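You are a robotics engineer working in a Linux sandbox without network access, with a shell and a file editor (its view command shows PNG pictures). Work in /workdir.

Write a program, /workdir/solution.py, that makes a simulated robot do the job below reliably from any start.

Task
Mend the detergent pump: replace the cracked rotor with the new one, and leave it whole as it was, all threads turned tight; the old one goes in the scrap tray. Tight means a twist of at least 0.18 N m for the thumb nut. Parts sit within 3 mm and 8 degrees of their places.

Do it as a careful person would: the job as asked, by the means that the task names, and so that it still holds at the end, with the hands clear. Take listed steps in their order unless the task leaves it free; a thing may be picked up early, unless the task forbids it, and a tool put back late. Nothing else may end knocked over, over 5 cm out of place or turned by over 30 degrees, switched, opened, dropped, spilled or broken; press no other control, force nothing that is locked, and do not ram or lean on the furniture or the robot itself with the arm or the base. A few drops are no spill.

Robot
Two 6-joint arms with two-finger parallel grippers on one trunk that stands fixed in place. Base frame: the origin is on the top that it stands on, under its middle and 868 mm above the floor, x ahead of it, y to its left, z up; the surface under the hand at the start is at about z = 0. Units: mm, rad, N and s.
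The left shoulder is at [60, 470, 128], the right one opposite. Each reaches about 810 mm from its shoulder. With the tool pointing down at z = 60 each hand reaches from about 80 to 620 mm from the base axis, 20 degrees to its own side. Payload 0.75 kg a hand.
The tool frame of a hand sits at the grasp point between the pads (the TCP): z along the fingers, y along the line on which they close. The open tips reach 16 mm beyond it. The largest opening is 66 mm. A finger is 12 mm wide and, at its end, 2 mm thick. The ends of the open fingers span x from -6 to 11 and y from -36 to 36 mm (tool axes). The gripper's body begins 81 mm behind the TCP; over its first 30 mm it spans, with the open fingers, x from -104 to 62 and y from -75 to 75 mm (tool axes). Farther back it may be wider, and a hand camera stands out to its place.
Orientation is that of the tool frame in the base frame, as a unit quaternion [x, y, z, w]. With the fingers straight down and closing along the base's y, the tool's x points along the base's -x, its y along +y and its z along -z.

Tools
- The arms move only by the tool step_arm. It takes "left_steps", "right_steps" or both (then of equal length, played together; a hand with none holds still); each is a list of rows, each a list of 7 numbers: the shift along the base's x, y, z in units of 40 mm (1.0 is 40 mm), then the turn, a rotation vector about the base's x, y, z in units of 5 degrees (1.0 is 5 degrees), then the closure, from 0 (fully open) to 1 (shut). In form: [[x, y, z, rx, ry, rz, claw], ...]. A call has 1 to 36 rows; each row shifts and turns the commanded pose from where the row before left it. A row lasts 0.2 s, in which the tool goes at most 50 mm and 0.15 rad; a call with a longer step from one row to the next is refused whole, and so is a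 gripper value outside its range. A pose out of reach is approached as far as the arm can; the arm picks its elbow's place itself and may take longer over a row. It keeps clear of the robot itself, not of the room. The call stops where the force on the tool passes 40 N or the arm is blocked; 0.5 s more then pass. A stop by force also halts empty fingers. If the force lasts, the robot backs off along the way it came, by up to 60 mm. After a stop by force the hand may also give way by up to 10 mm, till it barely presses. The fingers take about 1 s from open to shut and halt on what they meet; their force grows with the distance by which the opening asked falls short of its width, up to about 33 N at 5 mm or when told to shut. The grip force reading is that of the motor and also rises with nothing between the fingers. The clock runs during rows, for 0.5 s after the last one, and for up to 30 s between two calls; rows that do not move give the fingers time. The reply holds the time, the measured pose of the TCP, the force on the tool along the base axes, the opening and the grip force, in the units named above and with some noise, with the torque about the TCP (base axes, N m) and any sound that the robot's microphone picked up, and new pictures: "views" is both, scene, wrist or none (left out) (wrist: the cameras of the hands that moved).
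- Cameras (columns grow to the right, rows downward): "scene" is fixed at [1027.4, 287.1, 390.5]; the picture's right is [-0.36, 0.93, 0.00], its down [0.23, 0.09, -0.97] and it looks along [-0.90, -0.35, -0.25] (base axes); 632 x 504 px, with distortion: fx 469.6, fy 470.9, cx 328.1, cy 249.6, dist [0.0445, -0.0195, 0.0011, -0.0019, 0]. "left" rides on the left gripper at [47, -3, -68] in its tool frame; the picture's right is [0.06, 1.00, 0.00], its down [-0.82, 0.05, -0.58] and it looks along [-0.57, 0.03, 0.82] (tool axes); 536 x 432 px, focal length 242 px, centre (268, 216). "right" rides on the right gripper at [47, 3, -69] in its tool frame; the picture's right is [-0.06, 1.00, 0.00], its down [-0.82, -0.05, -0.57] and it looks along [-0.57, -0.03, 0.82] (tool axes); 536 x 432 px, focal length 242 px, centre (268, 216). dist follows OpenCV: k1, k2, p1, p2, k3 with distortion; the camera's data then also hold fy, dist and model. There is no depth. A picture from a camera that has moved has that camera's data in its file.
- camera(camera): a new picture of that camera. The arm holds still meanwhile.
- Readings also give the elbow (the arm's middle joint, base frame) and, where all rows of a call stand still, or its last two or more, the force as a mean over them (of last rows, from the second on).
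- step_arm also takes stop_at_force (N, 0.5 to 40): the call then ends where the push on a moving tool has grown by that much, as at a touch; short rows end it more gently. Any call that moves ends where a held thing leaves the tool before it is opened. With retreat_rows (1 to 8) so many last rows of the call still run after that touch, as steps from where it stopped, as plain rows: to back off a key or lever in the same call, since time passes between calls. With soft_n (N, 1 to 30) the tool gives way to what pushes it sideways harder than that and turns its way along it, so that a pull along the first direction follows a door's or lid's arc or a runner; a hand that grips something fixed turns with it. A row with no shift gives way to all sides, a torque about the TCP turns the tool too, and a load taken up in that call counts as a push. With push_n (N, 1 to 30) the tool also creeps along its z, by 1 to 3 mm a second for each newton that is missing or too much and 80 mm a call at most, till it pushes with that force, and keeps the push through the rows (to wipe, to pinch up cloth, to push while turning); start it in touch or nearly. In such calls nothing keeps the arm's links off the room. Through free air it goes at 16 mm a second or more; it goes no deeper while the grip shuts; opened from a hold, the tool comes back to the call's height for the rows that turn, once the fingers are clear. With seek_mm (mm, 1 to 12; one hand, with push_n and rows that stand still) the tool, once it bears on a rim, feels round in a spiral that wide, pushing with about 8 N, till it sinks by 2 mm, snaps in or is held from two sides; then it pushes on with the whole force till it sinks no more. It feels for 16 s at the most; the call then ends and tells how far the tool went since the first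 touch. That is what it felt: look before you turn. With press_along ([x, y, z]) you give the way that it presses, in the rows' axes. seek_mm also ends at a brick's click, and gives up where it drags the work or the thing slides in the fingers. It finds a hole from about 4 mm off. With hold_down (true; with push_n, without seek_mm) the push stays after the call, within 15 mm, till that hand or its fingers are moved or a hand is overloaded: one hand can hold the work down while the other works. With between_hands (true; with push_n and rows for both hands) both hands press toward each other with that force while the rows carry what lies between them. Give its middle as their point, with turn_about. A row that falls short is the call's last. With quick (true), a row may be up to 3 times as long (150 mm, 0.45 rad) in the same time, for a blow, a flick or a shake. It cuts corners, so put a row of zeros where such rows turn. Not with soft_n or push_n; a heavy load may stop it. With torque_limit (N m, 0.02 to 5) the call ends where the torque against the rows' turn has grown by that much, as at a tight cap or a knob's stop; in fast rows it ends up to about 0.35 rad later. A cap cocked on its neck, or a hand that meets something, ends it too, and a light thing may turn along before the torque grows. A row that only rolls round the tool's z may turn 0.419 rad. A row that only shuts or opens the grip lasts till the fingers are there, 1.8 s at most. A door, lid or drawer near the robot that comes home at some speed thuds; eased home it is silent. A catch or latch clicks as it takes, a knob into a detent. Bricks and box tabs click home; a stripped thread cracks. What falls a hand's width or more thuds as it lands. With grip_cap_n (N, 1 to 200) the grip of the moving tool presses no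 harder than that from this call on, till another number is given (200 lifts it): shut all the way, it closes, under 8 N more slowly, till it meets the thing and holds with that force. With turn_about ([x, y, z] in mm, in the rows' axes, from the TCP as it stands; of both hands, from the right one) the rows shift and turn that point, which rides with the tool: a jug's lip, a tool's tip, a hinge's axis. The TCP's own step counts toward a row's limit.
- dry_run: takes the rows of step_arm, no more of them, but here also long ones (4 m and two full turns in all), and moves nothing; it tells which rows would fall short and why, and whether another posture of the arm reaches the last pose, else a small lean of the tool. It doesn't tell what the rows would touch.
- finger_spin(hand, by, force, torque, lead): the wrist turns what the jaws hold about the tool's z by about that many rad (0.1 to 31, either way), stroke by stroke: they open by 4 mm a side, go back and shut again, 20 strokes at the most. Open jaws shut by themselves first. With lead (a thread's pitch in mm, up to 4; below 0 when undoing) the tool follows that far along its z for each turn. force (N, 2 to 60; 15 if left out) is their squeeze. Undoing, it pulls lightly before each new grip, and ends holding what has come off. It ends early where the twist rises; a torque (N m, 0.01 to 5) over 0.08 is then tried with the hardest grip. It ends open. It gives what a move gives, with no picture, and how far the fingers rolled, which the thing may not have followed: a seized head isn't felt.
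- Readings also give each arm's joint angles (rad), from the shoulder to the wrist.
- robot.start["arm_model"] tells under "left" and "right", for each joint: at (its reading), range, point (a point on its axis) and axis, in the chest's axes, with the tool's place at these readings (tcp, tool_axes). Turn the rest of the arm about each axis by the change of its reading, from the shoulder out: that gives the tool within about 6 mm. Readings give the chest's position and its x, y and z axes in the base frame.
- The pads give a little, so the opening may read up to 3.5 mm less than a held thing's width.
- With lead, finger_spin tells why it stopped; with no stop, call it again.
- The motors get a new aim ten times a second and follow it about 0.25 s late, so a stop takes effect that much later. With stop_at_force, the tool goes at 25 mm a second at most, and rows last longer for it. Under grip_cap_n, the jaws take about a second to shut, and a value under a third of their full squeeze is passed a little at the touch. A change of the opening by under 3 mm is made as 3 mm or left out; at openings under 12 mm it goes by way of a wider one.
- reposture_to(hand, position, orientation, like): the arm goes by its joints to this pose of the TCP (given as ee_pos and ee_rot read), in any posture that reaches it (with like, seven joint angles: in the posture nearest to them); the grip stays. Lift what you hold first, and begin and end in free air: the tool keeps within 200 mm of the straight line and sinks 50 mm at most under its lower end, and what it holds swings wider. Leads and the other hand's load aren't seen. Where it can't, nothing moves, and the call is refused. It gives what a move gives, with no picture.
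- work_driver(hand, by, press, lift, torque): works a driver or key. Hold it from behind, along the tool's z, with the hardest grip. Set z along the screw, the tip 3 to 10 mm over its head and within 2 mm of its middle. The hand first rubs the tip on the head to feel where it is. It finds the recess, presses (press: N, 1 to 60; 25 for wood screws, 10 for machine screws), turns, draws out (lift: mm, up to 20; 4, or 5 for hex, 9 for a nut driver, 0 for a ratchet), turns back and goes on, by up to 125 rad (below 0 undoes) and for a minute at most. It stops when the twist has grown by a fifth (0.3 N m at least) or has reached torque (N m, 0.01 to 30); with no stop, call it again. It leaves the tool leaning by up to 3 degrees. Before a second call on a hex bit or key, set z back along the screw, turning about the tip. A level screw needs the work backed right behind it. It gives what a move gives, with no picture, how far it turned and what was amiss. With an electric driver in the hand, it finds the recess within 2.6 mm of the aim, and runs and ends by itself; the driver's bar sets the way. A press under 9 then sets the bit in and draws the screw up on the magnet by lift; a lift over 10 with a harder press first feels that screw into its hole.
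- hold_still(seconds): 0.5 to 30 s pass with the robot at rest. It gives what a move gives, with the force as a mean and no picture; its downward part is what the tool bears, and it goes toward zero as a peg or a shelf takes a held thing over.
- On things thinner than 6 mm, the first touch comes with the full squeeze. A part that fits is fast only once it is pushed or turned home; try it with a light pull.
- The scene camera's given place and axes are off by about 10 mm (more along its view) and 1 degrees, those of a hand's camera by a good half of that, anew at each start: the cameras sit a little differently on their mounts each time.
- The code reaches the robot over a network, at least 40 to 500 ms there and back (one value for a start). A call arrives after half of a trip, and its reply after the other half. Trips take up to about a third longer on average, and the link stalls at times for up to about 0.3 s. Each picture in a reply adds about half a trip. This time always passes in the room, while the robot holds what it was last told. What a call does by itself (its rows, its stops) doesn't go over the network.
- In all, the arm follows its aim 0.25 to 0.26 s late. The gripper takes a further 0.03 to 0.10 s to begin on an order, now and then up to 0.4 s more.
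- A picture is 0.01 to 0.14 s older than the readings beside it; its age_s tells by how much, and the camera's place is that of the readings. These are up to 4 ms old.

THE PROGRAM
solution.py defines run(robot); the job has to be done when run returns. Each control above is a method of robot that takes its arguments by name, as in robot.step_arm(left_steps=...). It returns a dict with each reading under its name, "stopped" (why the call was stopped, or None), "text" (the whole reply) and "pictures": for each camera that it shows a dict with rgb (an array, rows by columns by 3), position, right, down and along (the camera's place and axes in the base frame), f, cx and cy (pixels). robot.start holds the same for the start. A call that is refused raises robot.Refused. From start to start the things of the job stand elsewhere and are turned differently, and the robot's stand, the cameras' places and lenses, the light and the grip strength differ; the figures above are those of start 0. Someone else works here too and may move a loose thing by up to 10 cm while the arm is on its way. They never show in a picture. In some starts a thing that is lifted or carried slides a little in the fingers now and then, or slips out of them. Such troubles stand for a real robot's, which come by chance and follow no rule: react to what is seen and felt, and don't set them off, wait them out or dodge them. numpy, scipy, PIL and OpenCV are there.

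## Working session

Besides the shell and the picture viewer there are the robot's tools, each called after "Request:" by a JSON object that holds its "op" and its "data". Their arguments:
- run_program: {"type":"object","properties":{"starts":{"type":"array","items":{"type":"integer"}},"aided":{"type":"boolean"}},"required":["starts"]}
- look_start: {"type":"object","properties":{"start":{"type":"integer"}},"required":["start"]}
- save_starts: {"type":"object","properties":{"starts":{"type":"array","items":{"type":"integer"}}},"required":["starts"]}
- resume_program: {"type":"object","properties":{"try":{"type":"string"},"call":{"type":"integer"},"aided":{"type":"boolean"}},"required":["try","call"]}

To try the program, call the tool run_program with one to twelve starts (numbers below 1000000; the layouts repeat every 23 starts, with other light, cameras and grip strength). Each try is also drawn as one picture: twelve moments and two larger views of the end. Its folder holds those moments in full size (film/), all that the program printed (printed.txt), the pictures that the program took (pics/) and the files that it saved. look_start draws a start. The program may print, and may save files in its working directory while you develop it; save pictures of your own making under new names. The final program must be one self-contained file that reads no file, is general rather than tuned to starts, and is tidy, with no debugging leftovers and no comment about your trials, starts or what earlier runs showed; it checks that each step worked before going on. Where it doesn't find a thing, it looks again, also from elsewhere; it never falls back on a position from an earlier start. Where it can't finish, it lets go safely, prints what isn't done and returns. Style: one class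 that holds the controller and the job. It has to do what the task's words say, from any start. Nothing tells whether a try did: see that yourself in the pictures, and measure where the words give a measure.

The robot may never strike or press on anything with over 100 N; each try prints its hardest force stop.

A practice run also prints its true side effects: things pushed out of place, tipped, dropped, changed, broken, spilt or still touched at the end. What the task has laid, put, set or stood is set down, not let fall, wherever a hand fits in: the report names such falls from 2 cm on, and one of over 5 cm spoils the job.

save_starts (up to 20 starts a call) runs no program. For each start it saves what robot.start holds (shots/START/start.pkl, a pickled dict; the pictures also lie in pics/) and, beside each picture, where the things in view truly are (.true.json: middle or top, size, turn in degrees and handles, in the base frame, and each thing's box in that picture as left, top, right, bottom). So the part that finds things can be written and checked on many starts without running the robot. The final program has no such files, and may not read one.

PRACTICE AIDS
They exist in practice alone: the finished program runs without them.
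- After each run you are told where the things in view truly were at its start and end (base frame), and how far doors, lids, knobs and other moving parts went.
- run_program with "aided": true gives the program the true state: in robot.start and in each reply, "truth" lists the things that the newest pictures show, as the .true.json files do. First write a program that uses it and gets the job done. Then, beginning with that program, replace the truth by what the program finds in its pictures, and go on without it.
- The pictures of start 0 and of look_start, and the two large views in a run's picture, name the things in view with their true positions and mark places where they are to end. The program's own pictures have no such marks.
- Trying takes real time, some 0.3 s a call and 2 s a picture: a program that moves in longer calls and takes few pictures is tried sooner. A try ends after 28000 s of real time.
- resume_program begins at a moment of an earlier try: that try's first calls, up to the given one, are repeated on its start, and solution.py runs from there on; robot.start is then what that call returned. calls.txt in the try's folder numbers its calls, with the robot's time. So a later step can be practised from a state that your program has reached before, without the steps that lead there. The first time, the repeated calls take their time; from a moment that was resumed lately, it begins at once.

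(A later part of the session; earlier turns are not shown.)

Request:
{"op": "run_program", "data": {"starts": [204,205,206,207,208,209,210,211,212,213,214,215]}}

```text
start 204: the program ran to its end; ended at 931 s after 559 calls; force stops 0; side effects: none; picture: runs/043_start204/film.png
truly, at the start (base frame, mm): new rotor middle [241.0, 37.0, 14.0], turned 78.0 degrees; pump cover middle [270.0, 220.0, 69.0], turned -90.0 degrees; thumb nut middle [270.0, 262.0, 82.0], turned -90.0 degrees; thumb nut middle [270.0, 178.0, 82.0], turned -90.0 degrees; cracked rotor middle [270.0, 220.0, 64.0], turned -90.0 degrees; scrap tray top [260.0, 390.0, 4.0], turned -90.0 degrees; large wooden board middle [554.0, -413.0, 6.0], turned -90.0 degrees; fork middle [540.0, -271.0, 25.0], turned 68.0 degrees; scrap tray middle [260.0, 390.0, 13.0], turned -90.0 degrees; belt switch middle [509.0, 385.0, 73.0], turned to 0.0 degrees (shut 0.0, open 50.0); main switch middle [509.0, 446.0, 73.0], turned to 0.0 degrees (shut 0.0, open 90.0); green wash button middle [509.0, 329.0, 68.0], slid to -0.0 (shut 0.0, open 4.0); fork middle [591.0, -252.0, 22.0], turned 144.0 degrees; red stop button middle [509.0, 287.0, 68.0], slid to -0.0 (shut 0.0, open 4.0)
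truly, at the end (base frame, mm): new rotor middle [270.0, 220.0, 64.0], turned 90.0 degrees; pump cover middle [269.0, 221.0, 69.0], turned -90.0 degrees; thumb nut middle [270.0, 262.0, 82.0], turned -174.0 degrees; thumb nut middle [270.0, 178.0, 82.0], turned 93.0 degrees; cracked rotor middle [255.0, 391.0, 18.0], turned -59.0 degrees; scrap tray top [260.0, 390.0, 4.0], turned -90.0 degrees; large wooden board middle [554.0, -413.0, 6.0], turned -90.0 degrees; scrap tray middle [260.0, 390.0, 13.0], turned -90.0 degrees; red stop button middle [509.0, 287.0, 68.0], slid to -0.0 (shut 0.0, open 4.0); green wash button middle [509.0, 329.0, 68.0], slid to -0.0 (shut 0.0, open 4.0); fork middle [540.0, -271.0, 25.0], turned 68.0 degrees; belt switch middle [509.0, 385.0, 73.0], turned to 0.0 degrees (shut 0.0, open 50.0); fork middle [591.0, -252.0, 22.0], turned 144.0 degrees; main switch middle [509.0, 446.0, 73.0], turned to 0.0 degrees (shut 0.0, open 90.0)
truly, parts that move: belt switch turns from 0 (shut) to 50 (open) degrees: 0 at the start, 0 to 0 on the way, 0 at the end; main switch turns from 0 (shut) to 90 (open) degrees: 0 at the start, 0 to 0 on the way, 0 at the end; green wash button slides from 0 (shut) to 4 (open) mm: -0 at the start, -0 to -0 on the way, -0 at the end; red stop button slides from 0 (shut) to 4 (open) mm: -0 at the start, -0 to -0 on the way, -0 at the end
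A try failed: the new rotor has been moved
The first nut is tight at 0.35 N m.
The second nut is tight at 0.37 N m.
The pump is mended, and the cracked rotor lies in the tray.

start 205: the program ran to its end; ended at 966 s after 593 calls; force stops 0; side effects: none; picture: runs/043_start205/film.png
truly, at the start (base frame, mm): new rotor middle [382.0, 30.0, 14.0], turned 37.0 degrees; pump cover middle [270.0, 220.0, 69.0], turned -90.0 degrees; thumb nut middle [270.0, 262.0, 82.0], turned -90.0 degrees; thumb nut middle [270.0, 178.0, 82.0], turned -90.0 degrees; cracked rotor middle [270.0, 220.0, 64.0], turned -90.0 degrees; scrap tray top [280.0, 352.0, 4.0], turned -15.0 degrees; large wooden board middle [554.0, -413.0, 6.0], turned -90.0 degrees; fork middle [540.0, -271.0, 25.0], turned 68.0 degrees; scrap tray middle [280.0, 352.0, 13.0], turned -15.0 degrees; fork middle [591.0, -252.0, 22.0], turned 144.0 degrees; belt switch middle [509.0, 385.0, 73.0], turned to 0.0 degrees (shut 0.0, open 50.0); main switch middle [509.0, 446.0, 73.0], turned to 0.0 degrees (shut 0.0, open 90.0); green wash button middle [509.0, 329.0, 68.0], slid to -0.0 (shut 0.0, open 4.0); red stop button middle [509.0, 287.0, 68.0], slid to -0.0 (shut 0.0, open 4.0)
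truly, at the end (base frame, mm): new rotor middle [270.0, 220.0, 64.0], turned 90.0 degrees; pump cover middle [269.0, 220.0, 69.0], turned -90.0 degrees; thumb nut middle [270.0, 262.0, 82.0], turned -84.0 degrees; thumb nut middle [270.0, 178.0, 82.0], turned -95.0 degrees; cracked rotor middle [282.0, 351.0, 18.0], turned -46.0 degrees; scrap tray top [280.0, 352.0, 4.0], turned -15.0 degrees; scrap tray middle [280.0, 352.0, 13.0], turned -15.0 degrees; large wooden board middle [554.0, -413.0, 6.0], turned -90.0 degrees; red stop button middle [509.0, 287.0, 68.0], slid to -0.0 (shut 0.0, open 4.0); green wash button middle [509.0, 329.0, 68.0], slid to -0.0 (shut 0.0, open 4.0); fork middle [540.0, -271.0, 25.0], turned 68.0 degrees; belt switch middle [509.0, 385.0, 73.0], turned to 0.0 degrees (shut 0.0, open 50.0); fork middle [591.0, -252.0, 22.0], turned 144.0 degrees; main switch middle [509.0, 446.0, 73.0], turned to 0.0 degrees (shut 0.0, open 90.0)
truly, parts that move: belt switch turns from 0 (shut) to 50 (open) degrees: 0 at the start, 0 to 0 on the way, 0 at the end; main switch turns from 0 (shut) to 90 (open) degrees: 0 at the start, 0 to 0 on the way, 0 at the end; green wash button slides from 0 (shut) to 4 (open) mm: -0 at the start, -0 to -0 on the way, -0 at the end; red stop button slides from 0 (shut) to 4 (open) mm: -0 at the start, -0 to -0 on the way, -0 at the end
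A try failed: stopped in row 2 (left hand): the held thing left the tool
The first nut is tight at 0.39 N m.
A try failed: stopped in row 9 (left hand): the held thing left the tool
The second nut is tight at 0.37 N m.
The pump is mended, and the cracked rotor lies in the tray.

start 206: the program ran to its end; ended at 778 s after 552 calls; force stops 0; side effects: none; picture: runs/043_start206/film.png
truly, at the start (base frame, mm): new rotor middle [141.0, 272.0, 14.0], turned 150.0 degrees; pump cover middle [220.0, 220.0, 69.0], turned -90.0 degrees; thumb nut middle [220.0, 262.0, 82.0], turned -90.0 degrees; thumb nut middle [220.0, 178.0, 82.0], turned -90.0 degrees; cracked rotor middle [220.0, 220.0, 64.0], turned -90.0 degrees; scrap tray top [125.0, 73.0, 4.0], turned -5.0 degrees; large wooden board middle [504.0, -413.0, 6.0], turned -90.0 degrees; fork middle [490.0, -271.0, 25.0], turned 68.0 degrees; fork middle [541.0, -252.0, 22.0], turned 144.0 degrees; belt switch middle [459.0, 385.0, 73.0], turned to 0.0 degrees (shut 0.0, open 50.0); green wash button middle [459.0, 329.0, 68.0], slid to -0.0 (shut 0.0, open 4.0); red stop button middle [459.0, 287.0, 68.0], slid to -0.0 (shut 0.0, open 4.0); main switch middle [459.0, 446.0, 73.0], turned to 0.0 degrees (shut 0.0, open 90.0)
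truly, at the end (base frame, mm): new rotor middle [220.0, 220.0, 64.0], turned 90.0 degrees; pump cover middle [220.0, 220.0, 69.0], turned -90.0 degrees; thumb nut middle [220.0, 262.0, 82.0], turned 135.0 degrees; thumb nut middle [220.0, 178.0, 82.0], turned -114.0 degrees; cracked rotor middle [127.0, 75.0, 18.0], turned -125.0 degrees; scrap tray top [125.0, 73.0, 4.0], turned -5.0 degrees; large wooden board middle [504.0, -413.0, 6.0], turned -90.0 degrees; scrap tray middle [125.0, 73.0, 13.0], turned -5.0 degrees; fork middle [490.0, -271.0, 25.0], turned 68.0 degrees; fork middle [541.0, -252.0, 22.0], turned 144.0 degrees
truly, parts that move: belt switch turns from 0 (shut) to 50 (open) degrees: 0 at the start, 0 to 0 on the way, 0 at the end; green wash button slides from 0 (shut) to 4 (open) mm: -0 at the start, -0 to -0 on the way, -0 at the end; red stop button slides from 0 (shut) to 4 (open) mm: -0 at the start, -0 to -0 on the way, -0 at the end; main switch turns from 0 (shut) to 90 (open) degrees: 0 at the start, 0 to 0 on the way, 0 at the end
The first nut is tight at 0.39 N m.
The second nut is tight at 0.37 N m.
The pump is mended, and the cracked rotor lies in the tray.

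start 207: the program ran to its end; ended at 771 s after 566 calls; force stops 0; side effects: none; picture: runs/043_start207/film.png
truly, at the start (base frame, mm): new rotor middle [182.0, 93.0, 14.0], turned -75.0 degrees; pump cover middle [220.0, 220.0, 69.0], turned -90.0 degrees; thumb nut middle [220.0, 262.0, 82.0], turned -90.0 degrees; thumb nut middle [220.0, 178.0, 82.0], turned -90.0 degrees; cracked rotor middle [220.0, 220.0, 64.0], turned -90.0 degrees; scrap tray top [190.0, 343.0, 4.0], turned -147.0 degrees; large wooden board middle [504.0, -413.0, 6.0], turned -90.0 degrees; main switch middle [459.0, 446.0, 73.0], turned to 0.0 degrees (shut 0.0, open 90.0); belt switch middle [459.0, 385.0, 73.0], turned to 0.0 degrees (shut 0.0, open 50.0); fork middle [490.0, -271.0, 25.0], turned 68.0 degrees; green wash button middle [459.0, 329.0, 68.0], slid to -0.0 (shut 0.0, open 4.0); scrap tray middle [190.0, 343.0, 13.0], turned -147.0 degrees; red stop button middle [459.0, 287.0, 68.0], slid to -0.0 (shut 0.0, open 4.0); fork middle [541.0, -252.0, 22.0], turned 144.0 degrees
truly, at the end (base frame, mm): new rotor middle [220.0, 220.0, 64.0], turned -90.0 degrees; pump cover middle [220.0, 221.0, 69.0], turned -90.0 degrees; thumb nut middle [220.0, 262.0, 82.0], turned 139.0 degrees; thumb nut middle [220.0, 178.0, 82.0], turned -114.0 degrees; cracked rotor middle [190.0, 345.0, 18.0], turned -57.0 degrees; scrap tray top [190.0, 343.0, 4.0], turned -147.0 degrees; large wooden board middle [504.0, -413.0, 6.0], turned -90.0 degrees; scrap tray middle [190.0, 343.0, 13.0], turned -147.0 degrees; fork middle [490.0, -271.0, 25.0], turned 68.0 degrees; red stop button middle [459.0, 287.0, 68.0], slid to -0.0 (shut 0.0, open 4.0);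 green wash button middle [459.0, 329.0, 68.0], slid to -0.0 (shut 0.0, open 4.0); fork middle [541.0, -252.0, 22.0], turned 144.0 degrees; belt switch middle [459.0, 385.0, 73.0], turned to 0.0 degrees (shut 0.0, open 50.0)
truly, parts that move: main switch turns from 0 (shut) to 90 (open) degrees: 0 at the start, 0 to 0 on the way, 0 at the end; belt switch turns from 0 (shut) to 50 (open) degrees: 0 at the start, 0 to 0 on the way, 0 at the end; green wash button slides from 0 (shut) to 4 (open) mm: -0 at the start, -0 to -0 on the way, -0 at the end; red stop button slides from 0 (shut) to 4 (open) mm: -0 at the start, -0 to -0 on the way, -0 at the end
The first nut is tight at 0.38 N m.
The second nut is tight at 0.35 N m.
The pump is mended, and the cracked rotor lies in the tray.

start 208: the program ran to its end; ended at 860 s after 605 calls; force stops 0; side effects: none; picture: runs/043_start208/film.png
truly, at the start (base frame, mm): new rotor middle [210.0, -16.0, 14.0], turned 31.0 degrees; pump cover middle [270.0, 220.0, 69.0], turned -90.0 degrees; thumb nut middle [270.0, 262.0, 82.0], turned -90.0 degrees; thumb nut middle [270.0, 178.0, 82.0], turned -90.0 degrees; cracked rotor middle [270.0, 220.0, 64.0], turned -90.0 degrees; scrap tray top [206.0, 339.0, 4.0], turned 162.0 degrees; large wooden board middle [554.0, -413.0, 6.0], turned -90.0 degrees; fork middle [540.0, -271.0, 25.0], turned 68.0 degrees; fork middle [591.0, -252.0, 22.0], turned 144.0 degrees; scrap tray middle [206.0, 339.0, 13.0], turned 162.0 degrees; belt switch middle [509.0, 385.0, 73.0], turned to 0.0 degrees (shut 0.0, open 50.0); green wash button middle [509.0, 329.0, 68.0], slid to -0.0 (shut 0.0, open 4.0); red stop button middle [509.0, 287.0, 68.0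], slid to -0.0 (shut 0.0, open 4.0); main switch middle [509.0, 446.0, 73.0], turned to 0.0 degrees (shut 0.0, open 90.0)
truly, at the end (base frame, mm): new rotor middle [270.0, 220.0, 64.0], turned 90.0 degrees; pump cover middle [270.0, 221.0, 69.0], turned -90.0 degrees; thumb nut middle [270.0, 262.0, 82.0], turned 4.0 degrees; thumb nut middle [270.0, 178.0, 82.0], turned 83.0 degrees; cracked rotor middle [204.0, 338.0, 18.0], turned -79.0 degrees; scrap tray top [206.0, 339.0, 4.0], turned 162.0 degrees; scrap tray middle [206.0, 339.0, 13.0], turned 162.0 degrees; large wooden board middle [554.0, -413.0, 6.0], turned -90.0 degrees; red stop button middle [509.0, 287.0, 68.0], slid to -0.0 (shut 0.0, open 4.0); green wash button middle [509.0, 329.0, 68.0], slid to -0.0 (shut 0.0, open 4.0); fork middle [540.0, -271.0, 25.0], turned 68.0 degrees; belt switch middle [509.0, 385.0, 73.0], turned to 0.0 degrees (shut 0.0, open 50.0); fork middle [591.0, -252.0, 22.0], turned 144.0 degrees
truly, parts that move: belt switch turns from 0 (shut) to 50 (open) degrees: 0 at the start, 0 to 0 on the way, 0 at the end; green wash button slides from 0 (shut) to 4 (open) mm: -0 at the start, -0 to -0 on the way, -0 at the end; red stop button slides from 0 (shut) to 4 (open) mm: -0 at the start, -0 to -0 on the way, -0 at the end; main switch turns from 0 (shut) to 90 (open) degrees: 0 at the start, 0 to 0 on the way, 0 at the end
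A try failed: stopped in row 5 (left hand): the held thing left the tool
The first nut is tight at 0.35 N m.
The second nut is tight at 0.43 N m.
The pump is mended, and the cracked rotor lies in the tray.

start 209: the program ran to its end; ended at 771 s after 556 calls; force stops 0; side effects: none; picture: runs/043_start209/film.png
truly, at the start (base frame, mm): new rotor middle [342.0, 42.0, 14.0], turned -177.0 degrees; pump cover middle [320.0, 320.0, 69.0], turned -90.0 degrees; thumb nut middle [320.0, 362.0, 82.0], turned -90.0 degrees; thumb nut middle [320.0, 278.0, 82.0], turned -90.0 degrees; cracked rotor middle [320.0, 320.0, 64.0], turned -90.0 degrees; scrap tray top [380.0, 201.0, 4.0], turned -175.0 degrees; scrap tray middle [380.0, 201.0, 13.0], turned -175.0 degrees; large wooden board middle [604.0, -313.0, 6.0], turned -90.0 degrees; red stop button middle [559.0, 387.0, 68.0], slid to -0.0 (shut 0.0, open 4.0); green wash button middle [559.0, 429.0, 68.0], slid to -0.0 (shut 0.0, open 4.0); belt switch middle [559.0, 485.0, 73.0], turned to 0.0 degrees (shut 0.0, open 50.0); main switch middle [559.0, 546.0, 73.0], turned to 0.0 degrees (shut 0.0, open 90.0); fork middle [590.0, -171.0, 25.0], turned 68.0 degrees; fork middle [641.0, -152.0, 22.0], turned 144.0 degrees
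truly, at the end (base frame, mm): new rotor middle [320.0, 320.0, 64.0], turned 90.0 degrees; pump cover middle [319.0, 320.0, 69.0], turned -90.0 degrees; thumb nut middle [320.0, 362.0, 82.0], turned -61.0 degrees; thumb nut middle [320.0, 278.0, 82.0], turned -157.0 degrees; cracked rotor middle [377.0, 202.0, 18.0], turned -115.0 degrees; scrap tray top [380.0, 201.0, 4.0], turned -175.0 degrees; scrap tray middle [380.0, 201.0, 13.0], turned -175.0 degrees; red stop button middle [559.0, 387.0, 68.0], slid to -0.0 (shut 0.0, open 4.0); green wash button middle [559.0, 429.0, 68.0], slid to -0.0 (shut 0.0, open 4.0); large wooden board middle [604.0, -313.0, 6.0], turned -90.0 degrees; belt switch middle [559.0, 485.0, 73.0], turned to 0.0 degrees (shut 0.0, open 50.0); fork middle [590.0, -171.0, 25.0], turned 68.0 degrees; fork middle [641.0, -152.0, 22.0], turned 144.0 degrees
truly, parts that move: red stop button slides from 0 (shut) to 4 (open) mm: -0 at the start, -0 to -0 on the way, -0 at the end; green wash button slides from 0 (shut) to 4 (open) mm: -0 at the start, -0 to -0 on the way, -0 at the end; belt switch turns from 0 (shut) to 50 (open) degrees: 0 at the start, 0 to 0 on the way, 0 at the end; main switch turns from 0 (shut) to 90 (open) degrees: 0 at the start, 0 to 0 on the way, 0 at the end
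The first nut is tight at 0.42 N m.
The second nut is tight at 0.39 N m.
The pump is mended, and the cracked rotor lies in the tray.

start 210: the program ran to its end; ended at 841 s after 597 calls; force stops 0; side effects: none; picture: runs/043_start210/film.png
truly, at the start (base frame, mm): new rotor middle [279.0, 74.0, 14.0], turned -154.0 degrees; pump cover middle [320.0, 220.0, 69.0], turned -90.0 degrees; thumb nut middle [320.0, 262.0, 82.0], turned -90.0 degrees; thumb nut middle [320.0, 178.0, 82.0], turned -90.0 degrees; cracked rotor middle [320.0, 220.0, 64.0], turned -90.0 degrees; scrap tray top [310.0, 390.0, 4.0], turned -90.0 degrees; scrap tray middle [310.0, 390.0, 13.0], turned -90.0 degrees; large wooden board middle [604.0, -413.0, 6.0], turned -90.0 degrees; fork middle [590.0, -271.0, 25.0], turned 68.0 degrees; belt switch middle [559.0, 385.0, 73.0], turned to 0.0 degrees (shut 0.0, open 50.0); green wash button middle [559.0, 329.0, 68.0], slid to -0.0 (shut 0.0, open 4.0); main switch middle [559.0, 446.0, 73.0], turned to 0.0 degrees (shut 0.0, open 90.0); red stop button middle [559.0, 287.0, 68.0], slid to -0.0 (shut 0.0, open 4.0); fork middle [641.0, -252.0, 22.0], turned 144.0 degrees
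truly, at the end (base frame, mm): new rotor middle [320.0, 220.0, 64.0], turned -90.0 degrees; pump cover middle [320.0, 220.0, 69.0], turned -91.0 degrees; thumb nut middle [320.0, 262.0, 82.0], turned 15.0 degrees; thumb nut middle [320.0, 178.0, 82.0], turned 23.0 degrees; cracked rotor middle [312.0, 393.0, 18.0], turned -60.0 degrees; scrap tray top [310.0, 390.0, 4.0], turned -90.0 degrees; scrap tray middle [310.0, 390.0, 13.0], turned -90.0 degrees; large wooden board middle [604.0, -413.0, 6.0], turned -90.0 degrees; red stop button middle [559.0, 287.0, 68.0], slid to -0.0 (shut 0.0, open 4.0); green wash button middle [559.0, 329.0, 68.0], slid to -0.0 (shut 0.0, open 4.0); belt switch middle [559.0, 385.0, 73.0], turned to 0.0 degrees (shut 0.0, open 50.0); fork middle [590.0, -271.0, 25.0], turned 68.0 degrees; fork middle [641.0, -252.0, 22.0], turned 144.0 degrees
truly, parts that move: belt switch turns from 0 (shut) to 50 (open) degrees: 0 at the start, 0 to 0 on the way, 0 at the end; green wash button slides from 0 (shut) to 4 (open) mm: -0 at the start, -0 to -0 on the way, -0 at the end; main switch turns from 0 (shut) to 90 (open) degrees: 0 at the start, 0 to 0 on the way, 0 at the end; red stop button slides from 0 (shut) to 4 (open) mm: -0 at the start, -0 to -0 on the way, -0 at the end
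A try failed: stopped in row 8 (left hand): the held thing left the tool
The first nut is tight at 0.38 N m.
A try failed: the second nut has been moved
The second nut is tight at 0.39 N m.
The pump is mended, and the cracked rotor lies in the tray.

start 211: the program ran to its end; ended at 752 s after 537 calls; force stops 0; side effects: none; picture: runs/043_start211/film.png
truly, at the start (base frame, mm): new rotor middle [250.0, 60.0, 14.0], turned -118.0 degrees; pump cover middle [270.0, 220.0, 69.0], turned -90.0 degrees; thumb nut middle [270.0, 262.0, 82.0], turned -90.0 degrees; thumb nut middle [270.0, 178.0, 82.0], turned -90.0 degrees; cracked rotor middle [270.0, 220.0, 64.0], turned -90.0 degrees; scrap tray top [260.0, 390.0, 4.0], turned -90.0 degrees; large wooden board middle [554.0, -413.0, 6.0], turned -90.0 degrees; belt switch middle [509.0, 385.0, 73.0], turned to 0.0 degrees (shut 0.0, open 50.0); main switch middle [509.0, 446.0, 73.0], turned to 0.0 degrees (shut 0.0, open 90.0); fork middle [540.0, -271.0, 25.0], turned 68.0 degrees; green wash button middle [509.0, 329.0, 68.0], slid to -0.0 (shut 0.0, open 4.0); red stop button middle [509.0, 287.0, 68.0], slid to -0.0 (shut 0.0, open 4.0); scrap tray middle [260.0, 390.0, 13.0], turned -90.0 degrees; fork middle [591.0, -252.0, 22.0], turned 144.0 degrees
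truly, at the end (base frame, mm): new rotor middle [270.0, 220.0, 64.0], turned -90.0 degrees; pump cover middle [270.0, 221.0, 69.0], turned -90.0 degrees; thumb nut middle [270.0, 262.0, 82.0], turned -12.0 degrees; thumb nut middle [270.0, 178.0, 82.0], turned 76.0 degrees; cracked rotor middle [260.0, 390.0, 18.0], turned -60.0 degrees; scrap tray top [260.0, 390.0, 4.0], turned -90.0 degrees; large wooden board middle [554.0, -413.0, 6.0], turned -90.0 degrees; scrap tray middle [260.0, 390.0, 13.0], turned -90.0 degrees; red stop button middle [509.0, 287.0, 68.0], slid to -0.0 (shut 0.0, open 4.0); green wash button middle [509.0, 329.0, 68.0], slid to -0.0 (shut 0.0, open 4.0); fork middle [540.0, -271.0, 25.0], turned 68.0 degrees; belt switch middle [509.0, 385.0, 73.0], turned to 0.0 degrees (shut 0.0, open 50.0); fork middle [591.0, -252.0, 22.0], turned 144.0 degrees; main switch middle [509.0, 446.0, 73.0], turned to 0.0 degrees (shut 0.0, open 90.0)
truly, parts that move: belt switch turns from 0 (shut) to 50 (open) degrees: 0 at the start, 0 to 0 on the way, 0 at the end; main switch turns from 0 (shut) to 90 (open) degrees: 0 at the start, 0 to 0 on the way, 0 at the end; green wash button slides from 0 (shut) to 4 (open) mm: -0 at the start, -0 to -0 on the way, -0 at the end; red stop button slides from 0 (shut) to 4 (open) mm: -0 at the start, -0 to -0 on the way, -0 at the end
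The first nut is tight at 0.38 N m.
The second nut is tight at 0.35 N m.
The pump is mended, and the cracked rotor lies in the tray.

start 212: the program ran to its end; ended at 814 s after 559 calls; force stops 0; side effects: none; picture: runs/043_start212/film.png
truly, at the start (base frame, mm): new rotor middle [219.0, 187.0, 14.0], turned 76.0 degrees; pump cover middle [320.0, 220.0, 69.0], turned -90.0 degrees; thumb nut middle [320.0, 262.0, 82.0], turned -90.0 degrees; thumb nut middle [320.0, 178.0, 82.0], turned -90.0 degrees; cracked rotor middle [320.0, 220.0, 64.0], turned -90.0 degrees; scrap tray top [418.0, 266.0, 4.0], turned 177.0 degrees; large wooden board middle [604.0, -413.0, 6.0], turned -90.0 degrees; scrap tray middle [418.0, 266.0, 13.0], turned 177.0 degrees; belt switch middle [559.0, 385.0, 73.0], turned to 0.0 degrees (shut 0.0, open 50.0); green wash button middle [559.0, 329.0, 68.0], slid to -0.0 (shut 0.0, open 4.0); main switch middle [559.0, 446.0, 73.0], turned to 0.0 degrees (shut 0.0, open 90.0); red stop button middle [559.0, 287.0, 68.0], slid to -0.0 (shut 0.0, open 4.0); fork middle [590.0, -271.0, 25.0], turned 68.0 degrees; fork middle [641.0, -252.0, 22.0], turned 144.0 degrees
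truly, at the end (base frame, mm): new rotor middle [320.0, 220.0, 64.0], turned 90.0 degrees; pump cover middle [320.0, 220.0, 69.0], turned -90.0 degrees; thumb nut middle [320.0, 262.0, 82.0], turned 127.0 degrees; thumb nut middle [320.0, 178.0, 82.0], turned -85.0 degrees; cracked rotor middle [417.0, 266.0, 18.0], turned -63.0 degrees; scrap tray top [418.0, 266.0, 4.0], turned 177.0 degrees; scrap tray middle [418.0, 266.0, 13.0], turned 177.0 degrees; large wooden board middle [604.0, -413.0, 6.0], turned -90.0 degrees; belt switch middle [559.0, 385.0, 73.0], turned to 0.0 degrees (shut 0.0, open 50.0); fork middle [590.0, -271.0, 25.0], turned 68.0 degrees; fork middle [641.0, -252.0, 22.0], turned 144.0 degrees
truly, parts that move: belt switch turns from 0 (shut) to 50 (open) degrees: 0 at the start, 0 to 0 on the way, 0 at the end; green wash button slides from 0 (shut) to 4 (open) mm: -0 at the start, -0 to -0 on the way, -0 at the end; main switch turns from 0 (shut) to 90 (open) degrees: 0 at the start, 0 to 0 on the way, 0 at the end; red stop button slides from 0 (shut) to 4 (open) mm: -0 at the start, -0 to -0 on the way, -0 at the end
The first nut is tight at 0.42 N m.
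The second nut is tight at 0.37 N m.
The pump is mended, and the cracked rotor lies in the tray.

start 213: the program ran to its end; ended at 929 s after 583 calls; force stops 0; side effects: none; picture: runs/043_start213/film.png
truly, at the start (base frame, mm): new rotor middle [99.0, 55.0, 14.0], turned -144.0 degrees; pump cover middle [170.0, 220.0, 69.0], turned -90.0 degrees; thumb nut middle [170.0, 262.0, 82.0], turned -90.0 degrees; thumb nut middle [170.0, 178.0, 82.0], turned -90.0 degrees; cracked rotor middle [170.0, 220.0, 64.0], turned -90.0 degrees; scrap tray top [81.0, 269.0, 4.0], turned -92.0 degrees; large wooden board middle [454.0, -413.0, 6.0], turned -90.0 degrees; fork middle [440.0, -271.0, 25.0], turned 68.0 degrees; fork middle [491.0, -252.0, 22.0], turned 144.0 degrees; green wash button middle [409.0, 329.0, 68.0], slid to -0.0 (shut 0.0, open 4.0); red stop button middle [409.0, 287.0, 68.0], slid to -0.0 (shut 0.0, open 4.0); belt switch middle [409.0, 385.0, 73.0], turned to 0.0 degrees (shut 0.0, open 50.0); main switch middle [409.0, 446.0, 73.0], turned to 0.0 degrees (shut 0.0, open 90.0); scrap tray middle [81.0, 269.0, 13.0], turned -92.0 degrees
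truly, at the end (base frame, mm): new rotor middle [170.0, 220.0, 64.0], turned -90.0 degrees; pump cover middle [169.0, 220.0, 69.0], turned -90.0 degrees; thumb nut middle [170.0, 262.0, 82.0], turned 163.0 degrees; thumb nut middle [170.0, 178.0, 82.0], turned -101.0 degrees; cracked rotor middle [79.0, 268.0, 18.0], turned -92.0 degrees; scrap tray top [81.0, 268.0, 4.0], turned -92.0 degrees; large wooden board middle [454.0, -413.0, 6.0], turned -90.0 degrees; scrap tray middle [81.0, 268.0, 13.0], turned -92.0 degrees; fork middle [440.0, -271.0, 25.0], turned 68.0 degrees; red stop button middle [409.0, 287.0, 68.0], slid to -0.0 (shut 0.0, open 4.0); fork middle [491.0, -252.0, 22.0], turned 144.0 degrees; green wash button middle [409.0, 329.0, 68.0], slid to -0.0 (shut 0.0, open 4.0); belt switch middle [409.0, 385.0, 73.0], turned to 0.0 degrees (shut 0.0, open 50.0)
truly, parts that move: green wash button slides from 0 (shut) to 4 (open) mm: -0 at the start, -0 to -0 on the way, -0 at the end; red stop button slides from 0 (shut) to 4 (open) mm: -0 at the start, -0 to -0 on the way, -0 at the end; belt switch turns from 0 (shut) to 50 (open) degrees: 0 at the start, 0 to 0 on the way, 0 at the end; main switch turns from 0 (shut) to 90 (open) degrees: 0 at the start, 0 to 0 on the way, 0 at the end
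A try failed: the new rotor has been moved
The first nut is tight at 0.39 N m.
The second nut is tight at 0.35 N m.
The pump is mended, and the cracked rotor lies in the tray.

start 214: the program ran to its end; ended at 953 s after 540 calls; force stops 0; side effects: none; picture: runs/043_start214/film.png
truly, at the start (base frame, mm): new rotor middle [253.0, 294.0, 14.0], turned -74.0 degrees; pump cover middle [170.0, 270.0, 69.0], turned -90.0 degrees; thumb nut middle [170.0, 312.0, 82.0], turned -90.0 degrees; thumb nut middle [170.0, 228.0, 82.0], turned -90.0 degrees; cracked rotor middle [170.0, 270.0, 64.0], turned -90.0 degrees; large wooden board middle [454.0, -363.0, 6.0], turned -90.0 degrees; fork middle [440.0, -221.0, 25.0], turned 68.0 degrees; red stop button middle [409.0, 337.0, 68.0], slid to -0.0 (shut 0.0, open 4.0); fork middle [491.0, -202.0, 22.0], turned 144.0 degrees; green wash button middle [409.0, 379.0, 68.0], slid to -0.0 (shut 0.0, open 4.0); belt switch middle [409.0, 435.0, 73.0], turned to 0.0 degrees (shut 0.0, open 50.0); main switch middle [409.0, 496.0, 73.0], turned to 0.0 degrees (shut 0.0, open 90.0); scrap tray middle [103.0, 146.0, 13.0], turned 171.0 degrees
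truly, at the end (base frame, mm): new rotor middle [170.0, 270.0, 64.0], turned -90.0 degrees; pump cover middle [170.0, 270.0, 69.0], turned -90.0 degrees; thumb nut middle [170.0, 312.0, 82.0], turned -15.0 degrees; thumb nut middle [170.0, 228.0, 82.0], turned -52.0 degrees; cracked rotor middle [106.0, 147.0, 18.0], turned -99.0 degrees; scrap tray top [103.0, 146.0, 4.0], turned 171.0 degrees; large wooden board middle [454.0, -363.0, 6.0], turned -90.0 degrees; scrap tray middle [103.0, 146.0, 13.0], turned 171.0 degrees; red stop button middle [409.0, 337.0, 68.0], slid to -0.0 (shut 0.0, open 4.0); green wash button middle [409.0, 379.0, 68.0], slid to -0.0 (shut 0.0, open 4.0); fork middle [440.0, -221.0, 25.0], turned 68.0 degrees; fork middle [491.0, -202.0, 22.0], turned 144.0 degrees
truly, parts that move: red stop button slides from 0 (shut) to 4 (open) mm: -0 at the start, -0 to -0 on the way, -0 at the end; green wash button slides from 0 (shut) to 4 (open) mm: -0 at the start, -0 to -0 on the way, -0 at the end; belt switch turns from 0 (shut) to 50 (open) degrees: 0 at the start, 0 to 0 on the way, 0 at the end; main switch turns from 0 (shut) to 90 (open) degrees: 0 at the start, 0 to 0 on the way, 0 at the end
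The first nut is tight at 0.37 N m.
The second nut is tight at 0.36 N m.
The pump is mended, and the cracked rotor lies in the tray.

start 215: the program ran to its end; ended at 865 s after 542 calls; force stops 0; side effects: none; picture: runs/043_start215/film.png
truly, at the start (base frame, mm): new rotor middle [297.0, 66.0, 14.0], turned -33.0 degrees; pump cover middle [270.0, 270.0, 69.0], turned -90.0 degrees; thumb nut middle [270.0, 312.0, 82.0], turned -90.0 degrees; thumb nut middle [270.0, 228.0, 82.0], turned -90.0 degrees; cracked rotor middle [270.0, 270.0, 64.0], turned -90.0 degrees; scrap tray top [226.0, 382.0, 4.0], turned -152.0 degrees; large wooden board middle [554.0, -363.0, 6.0], turned -90.0 degrees; scrap tray middle [226.0, 382.0, 13.0], turned -152.0 degrees; belt switch middle [509.0, 435.0, 73.0], turned to 0.0 degrees (shut 0.0, open 50.0); fork middle [540.0, -221.0, 25.0], turned 68.0 degrees; green wash button middle [509.0, 379.0, 68.0], slid to -0.0 (shut 0.0, open 4.0); red stop button middle [509.0, 337.0, 68.0], slid to -0.0 (shut 0.0, open 4.0); main switch middle [509.0, 496.0, 73.0], turned to 0.0 degrees (shut 0.0, open 90.0); fork middle [591.0, -202.0, 22.0], turned 144.0 degrees
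truly, at the end (base frame, mm): new rotor middle [270.0, 270.0, 64.0], turned -90.0 degrees; pump cover middle [269.0, 271.0, 69.0], turned -90.0 degrees; thumb nut middle [270.0, 312.0, 82.0], turned -14.0 degrees; thumb nut middle [270.0, 228.0, 82.0], turned -83.0 degrees; cracked rotor middle [223.0, 382.0, 18.0], turned -62.0 degrees; scrap tray top [226.0, 382.0, 4.0], turned -152.0 degrees; scrap tray middle [226.0, 382.0, 13.0], turned -152.0 degrees; large wooden board middle [554.0, -363.0, 6.0], turned -90.0 degrees; red stop button middle [509.0, 337.0, 68.0], slid to -0.0 (shut 0.0, open 4.0); green wash button middle [509.0, 379.0, 68.0], slid to -0.0 (shut 0.0, open 4.0); belt switch middle [509.0, 435.0, 73.0], turned to 0.0 degrees (shut 0.0, open 50.0); fork middle [540.0, -221.0, 25.0], turned 68.0 degrees; main switch middle [509.0, 496.0, 73.0], turned to 0.0 degrees (shut 0.0, open 90.0); fork middle [591.0, -202.0, 22.0], turned 144.0 degrees
truly, parts that move: belt switch turns from 0 (shut) to 50 (open) degrees: 0 at the start, 0 to 0 on the way, 0 at the end; green wash button slides from 0 (shut) to 4 (open) mm: -0 at the start, -0 to -0 on the way, -0 at the end; red stop button slides from 0 (shut) to 4 (open) mm: -0 at the start, -0 to -0 on the way, -0 at the end; main switch turns from 0 (shut) to 90 (open) degrees: 0 at the start, 0 to 0 on the way, 0 at the end
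The first nut is tight at 0.36 N m.
The second nut is tight at 0.41 N m.
The pump is mended, and the cracked rotor lies in the tray.
```

View /workdir/runs/043_start205/film.png

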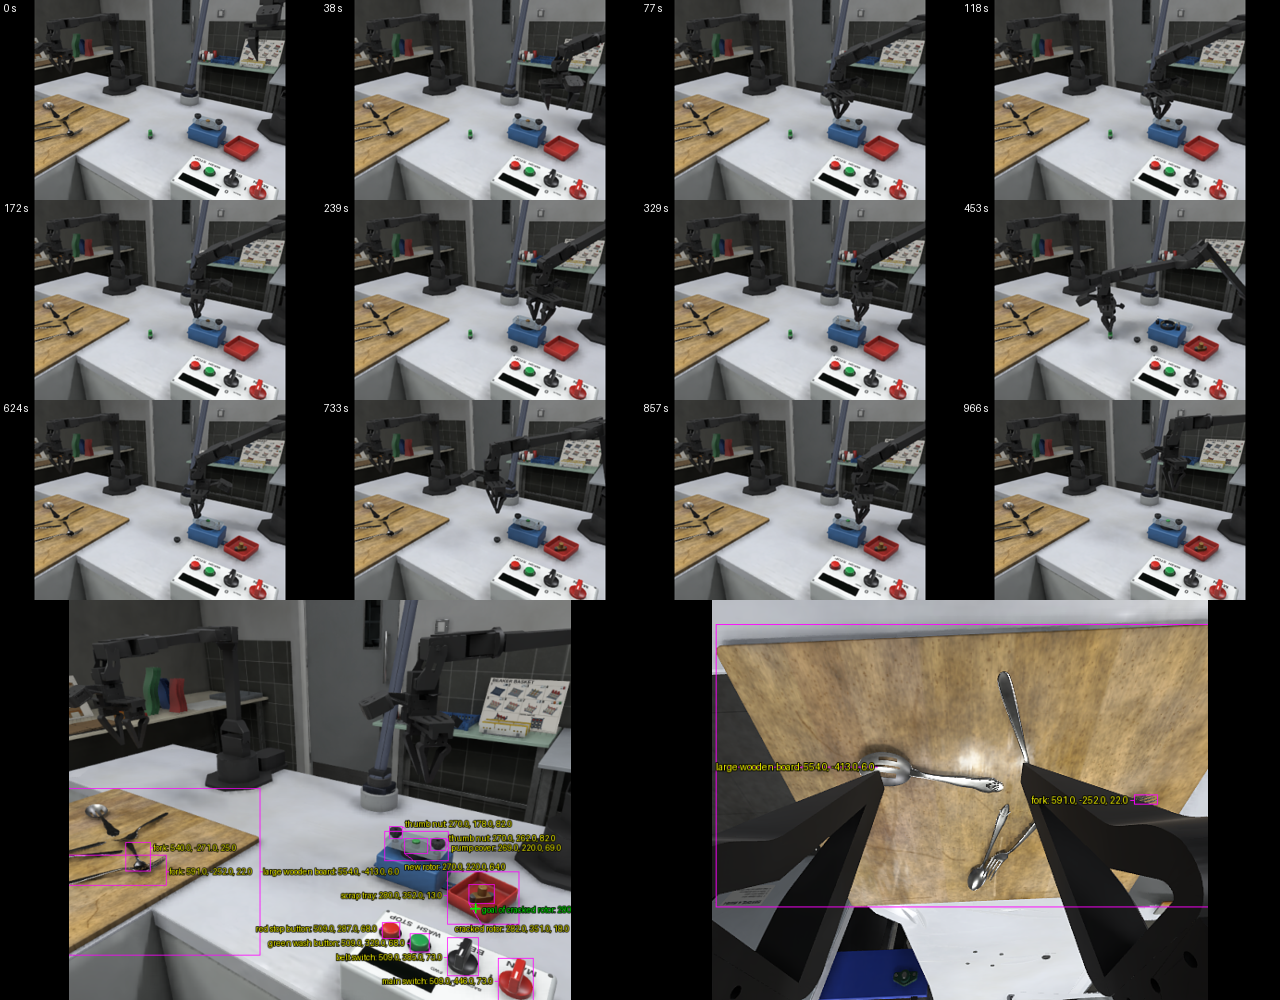

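```bash
cd /workdir && cmp solution.py dev/final_b.py && echo same; for s in 204 205 208 210 213; do echo == $s; grep -i -E "left the tool|thud|stopp" runs/043_start$s/calls.txt | grep -v torque | cut -c1-160 | head -5; done; ls runs/043_start205 | head; head -3 runs/043_start205/calls.txt | cut -c1-200; grep -h "tight at" runs/043_start*/printed.txt | awk '{print $7}' | sort | sed -n '1p;$p'
```

```text
same
== 204
== 205
== 208
== 210
== 213
calls.txt
film
film.png
pics
printed.txt
solution.py
1 1.9 s step_arm
2 2.9 s step_arm
3 5.6 s step_arm
0.35
0.43
```

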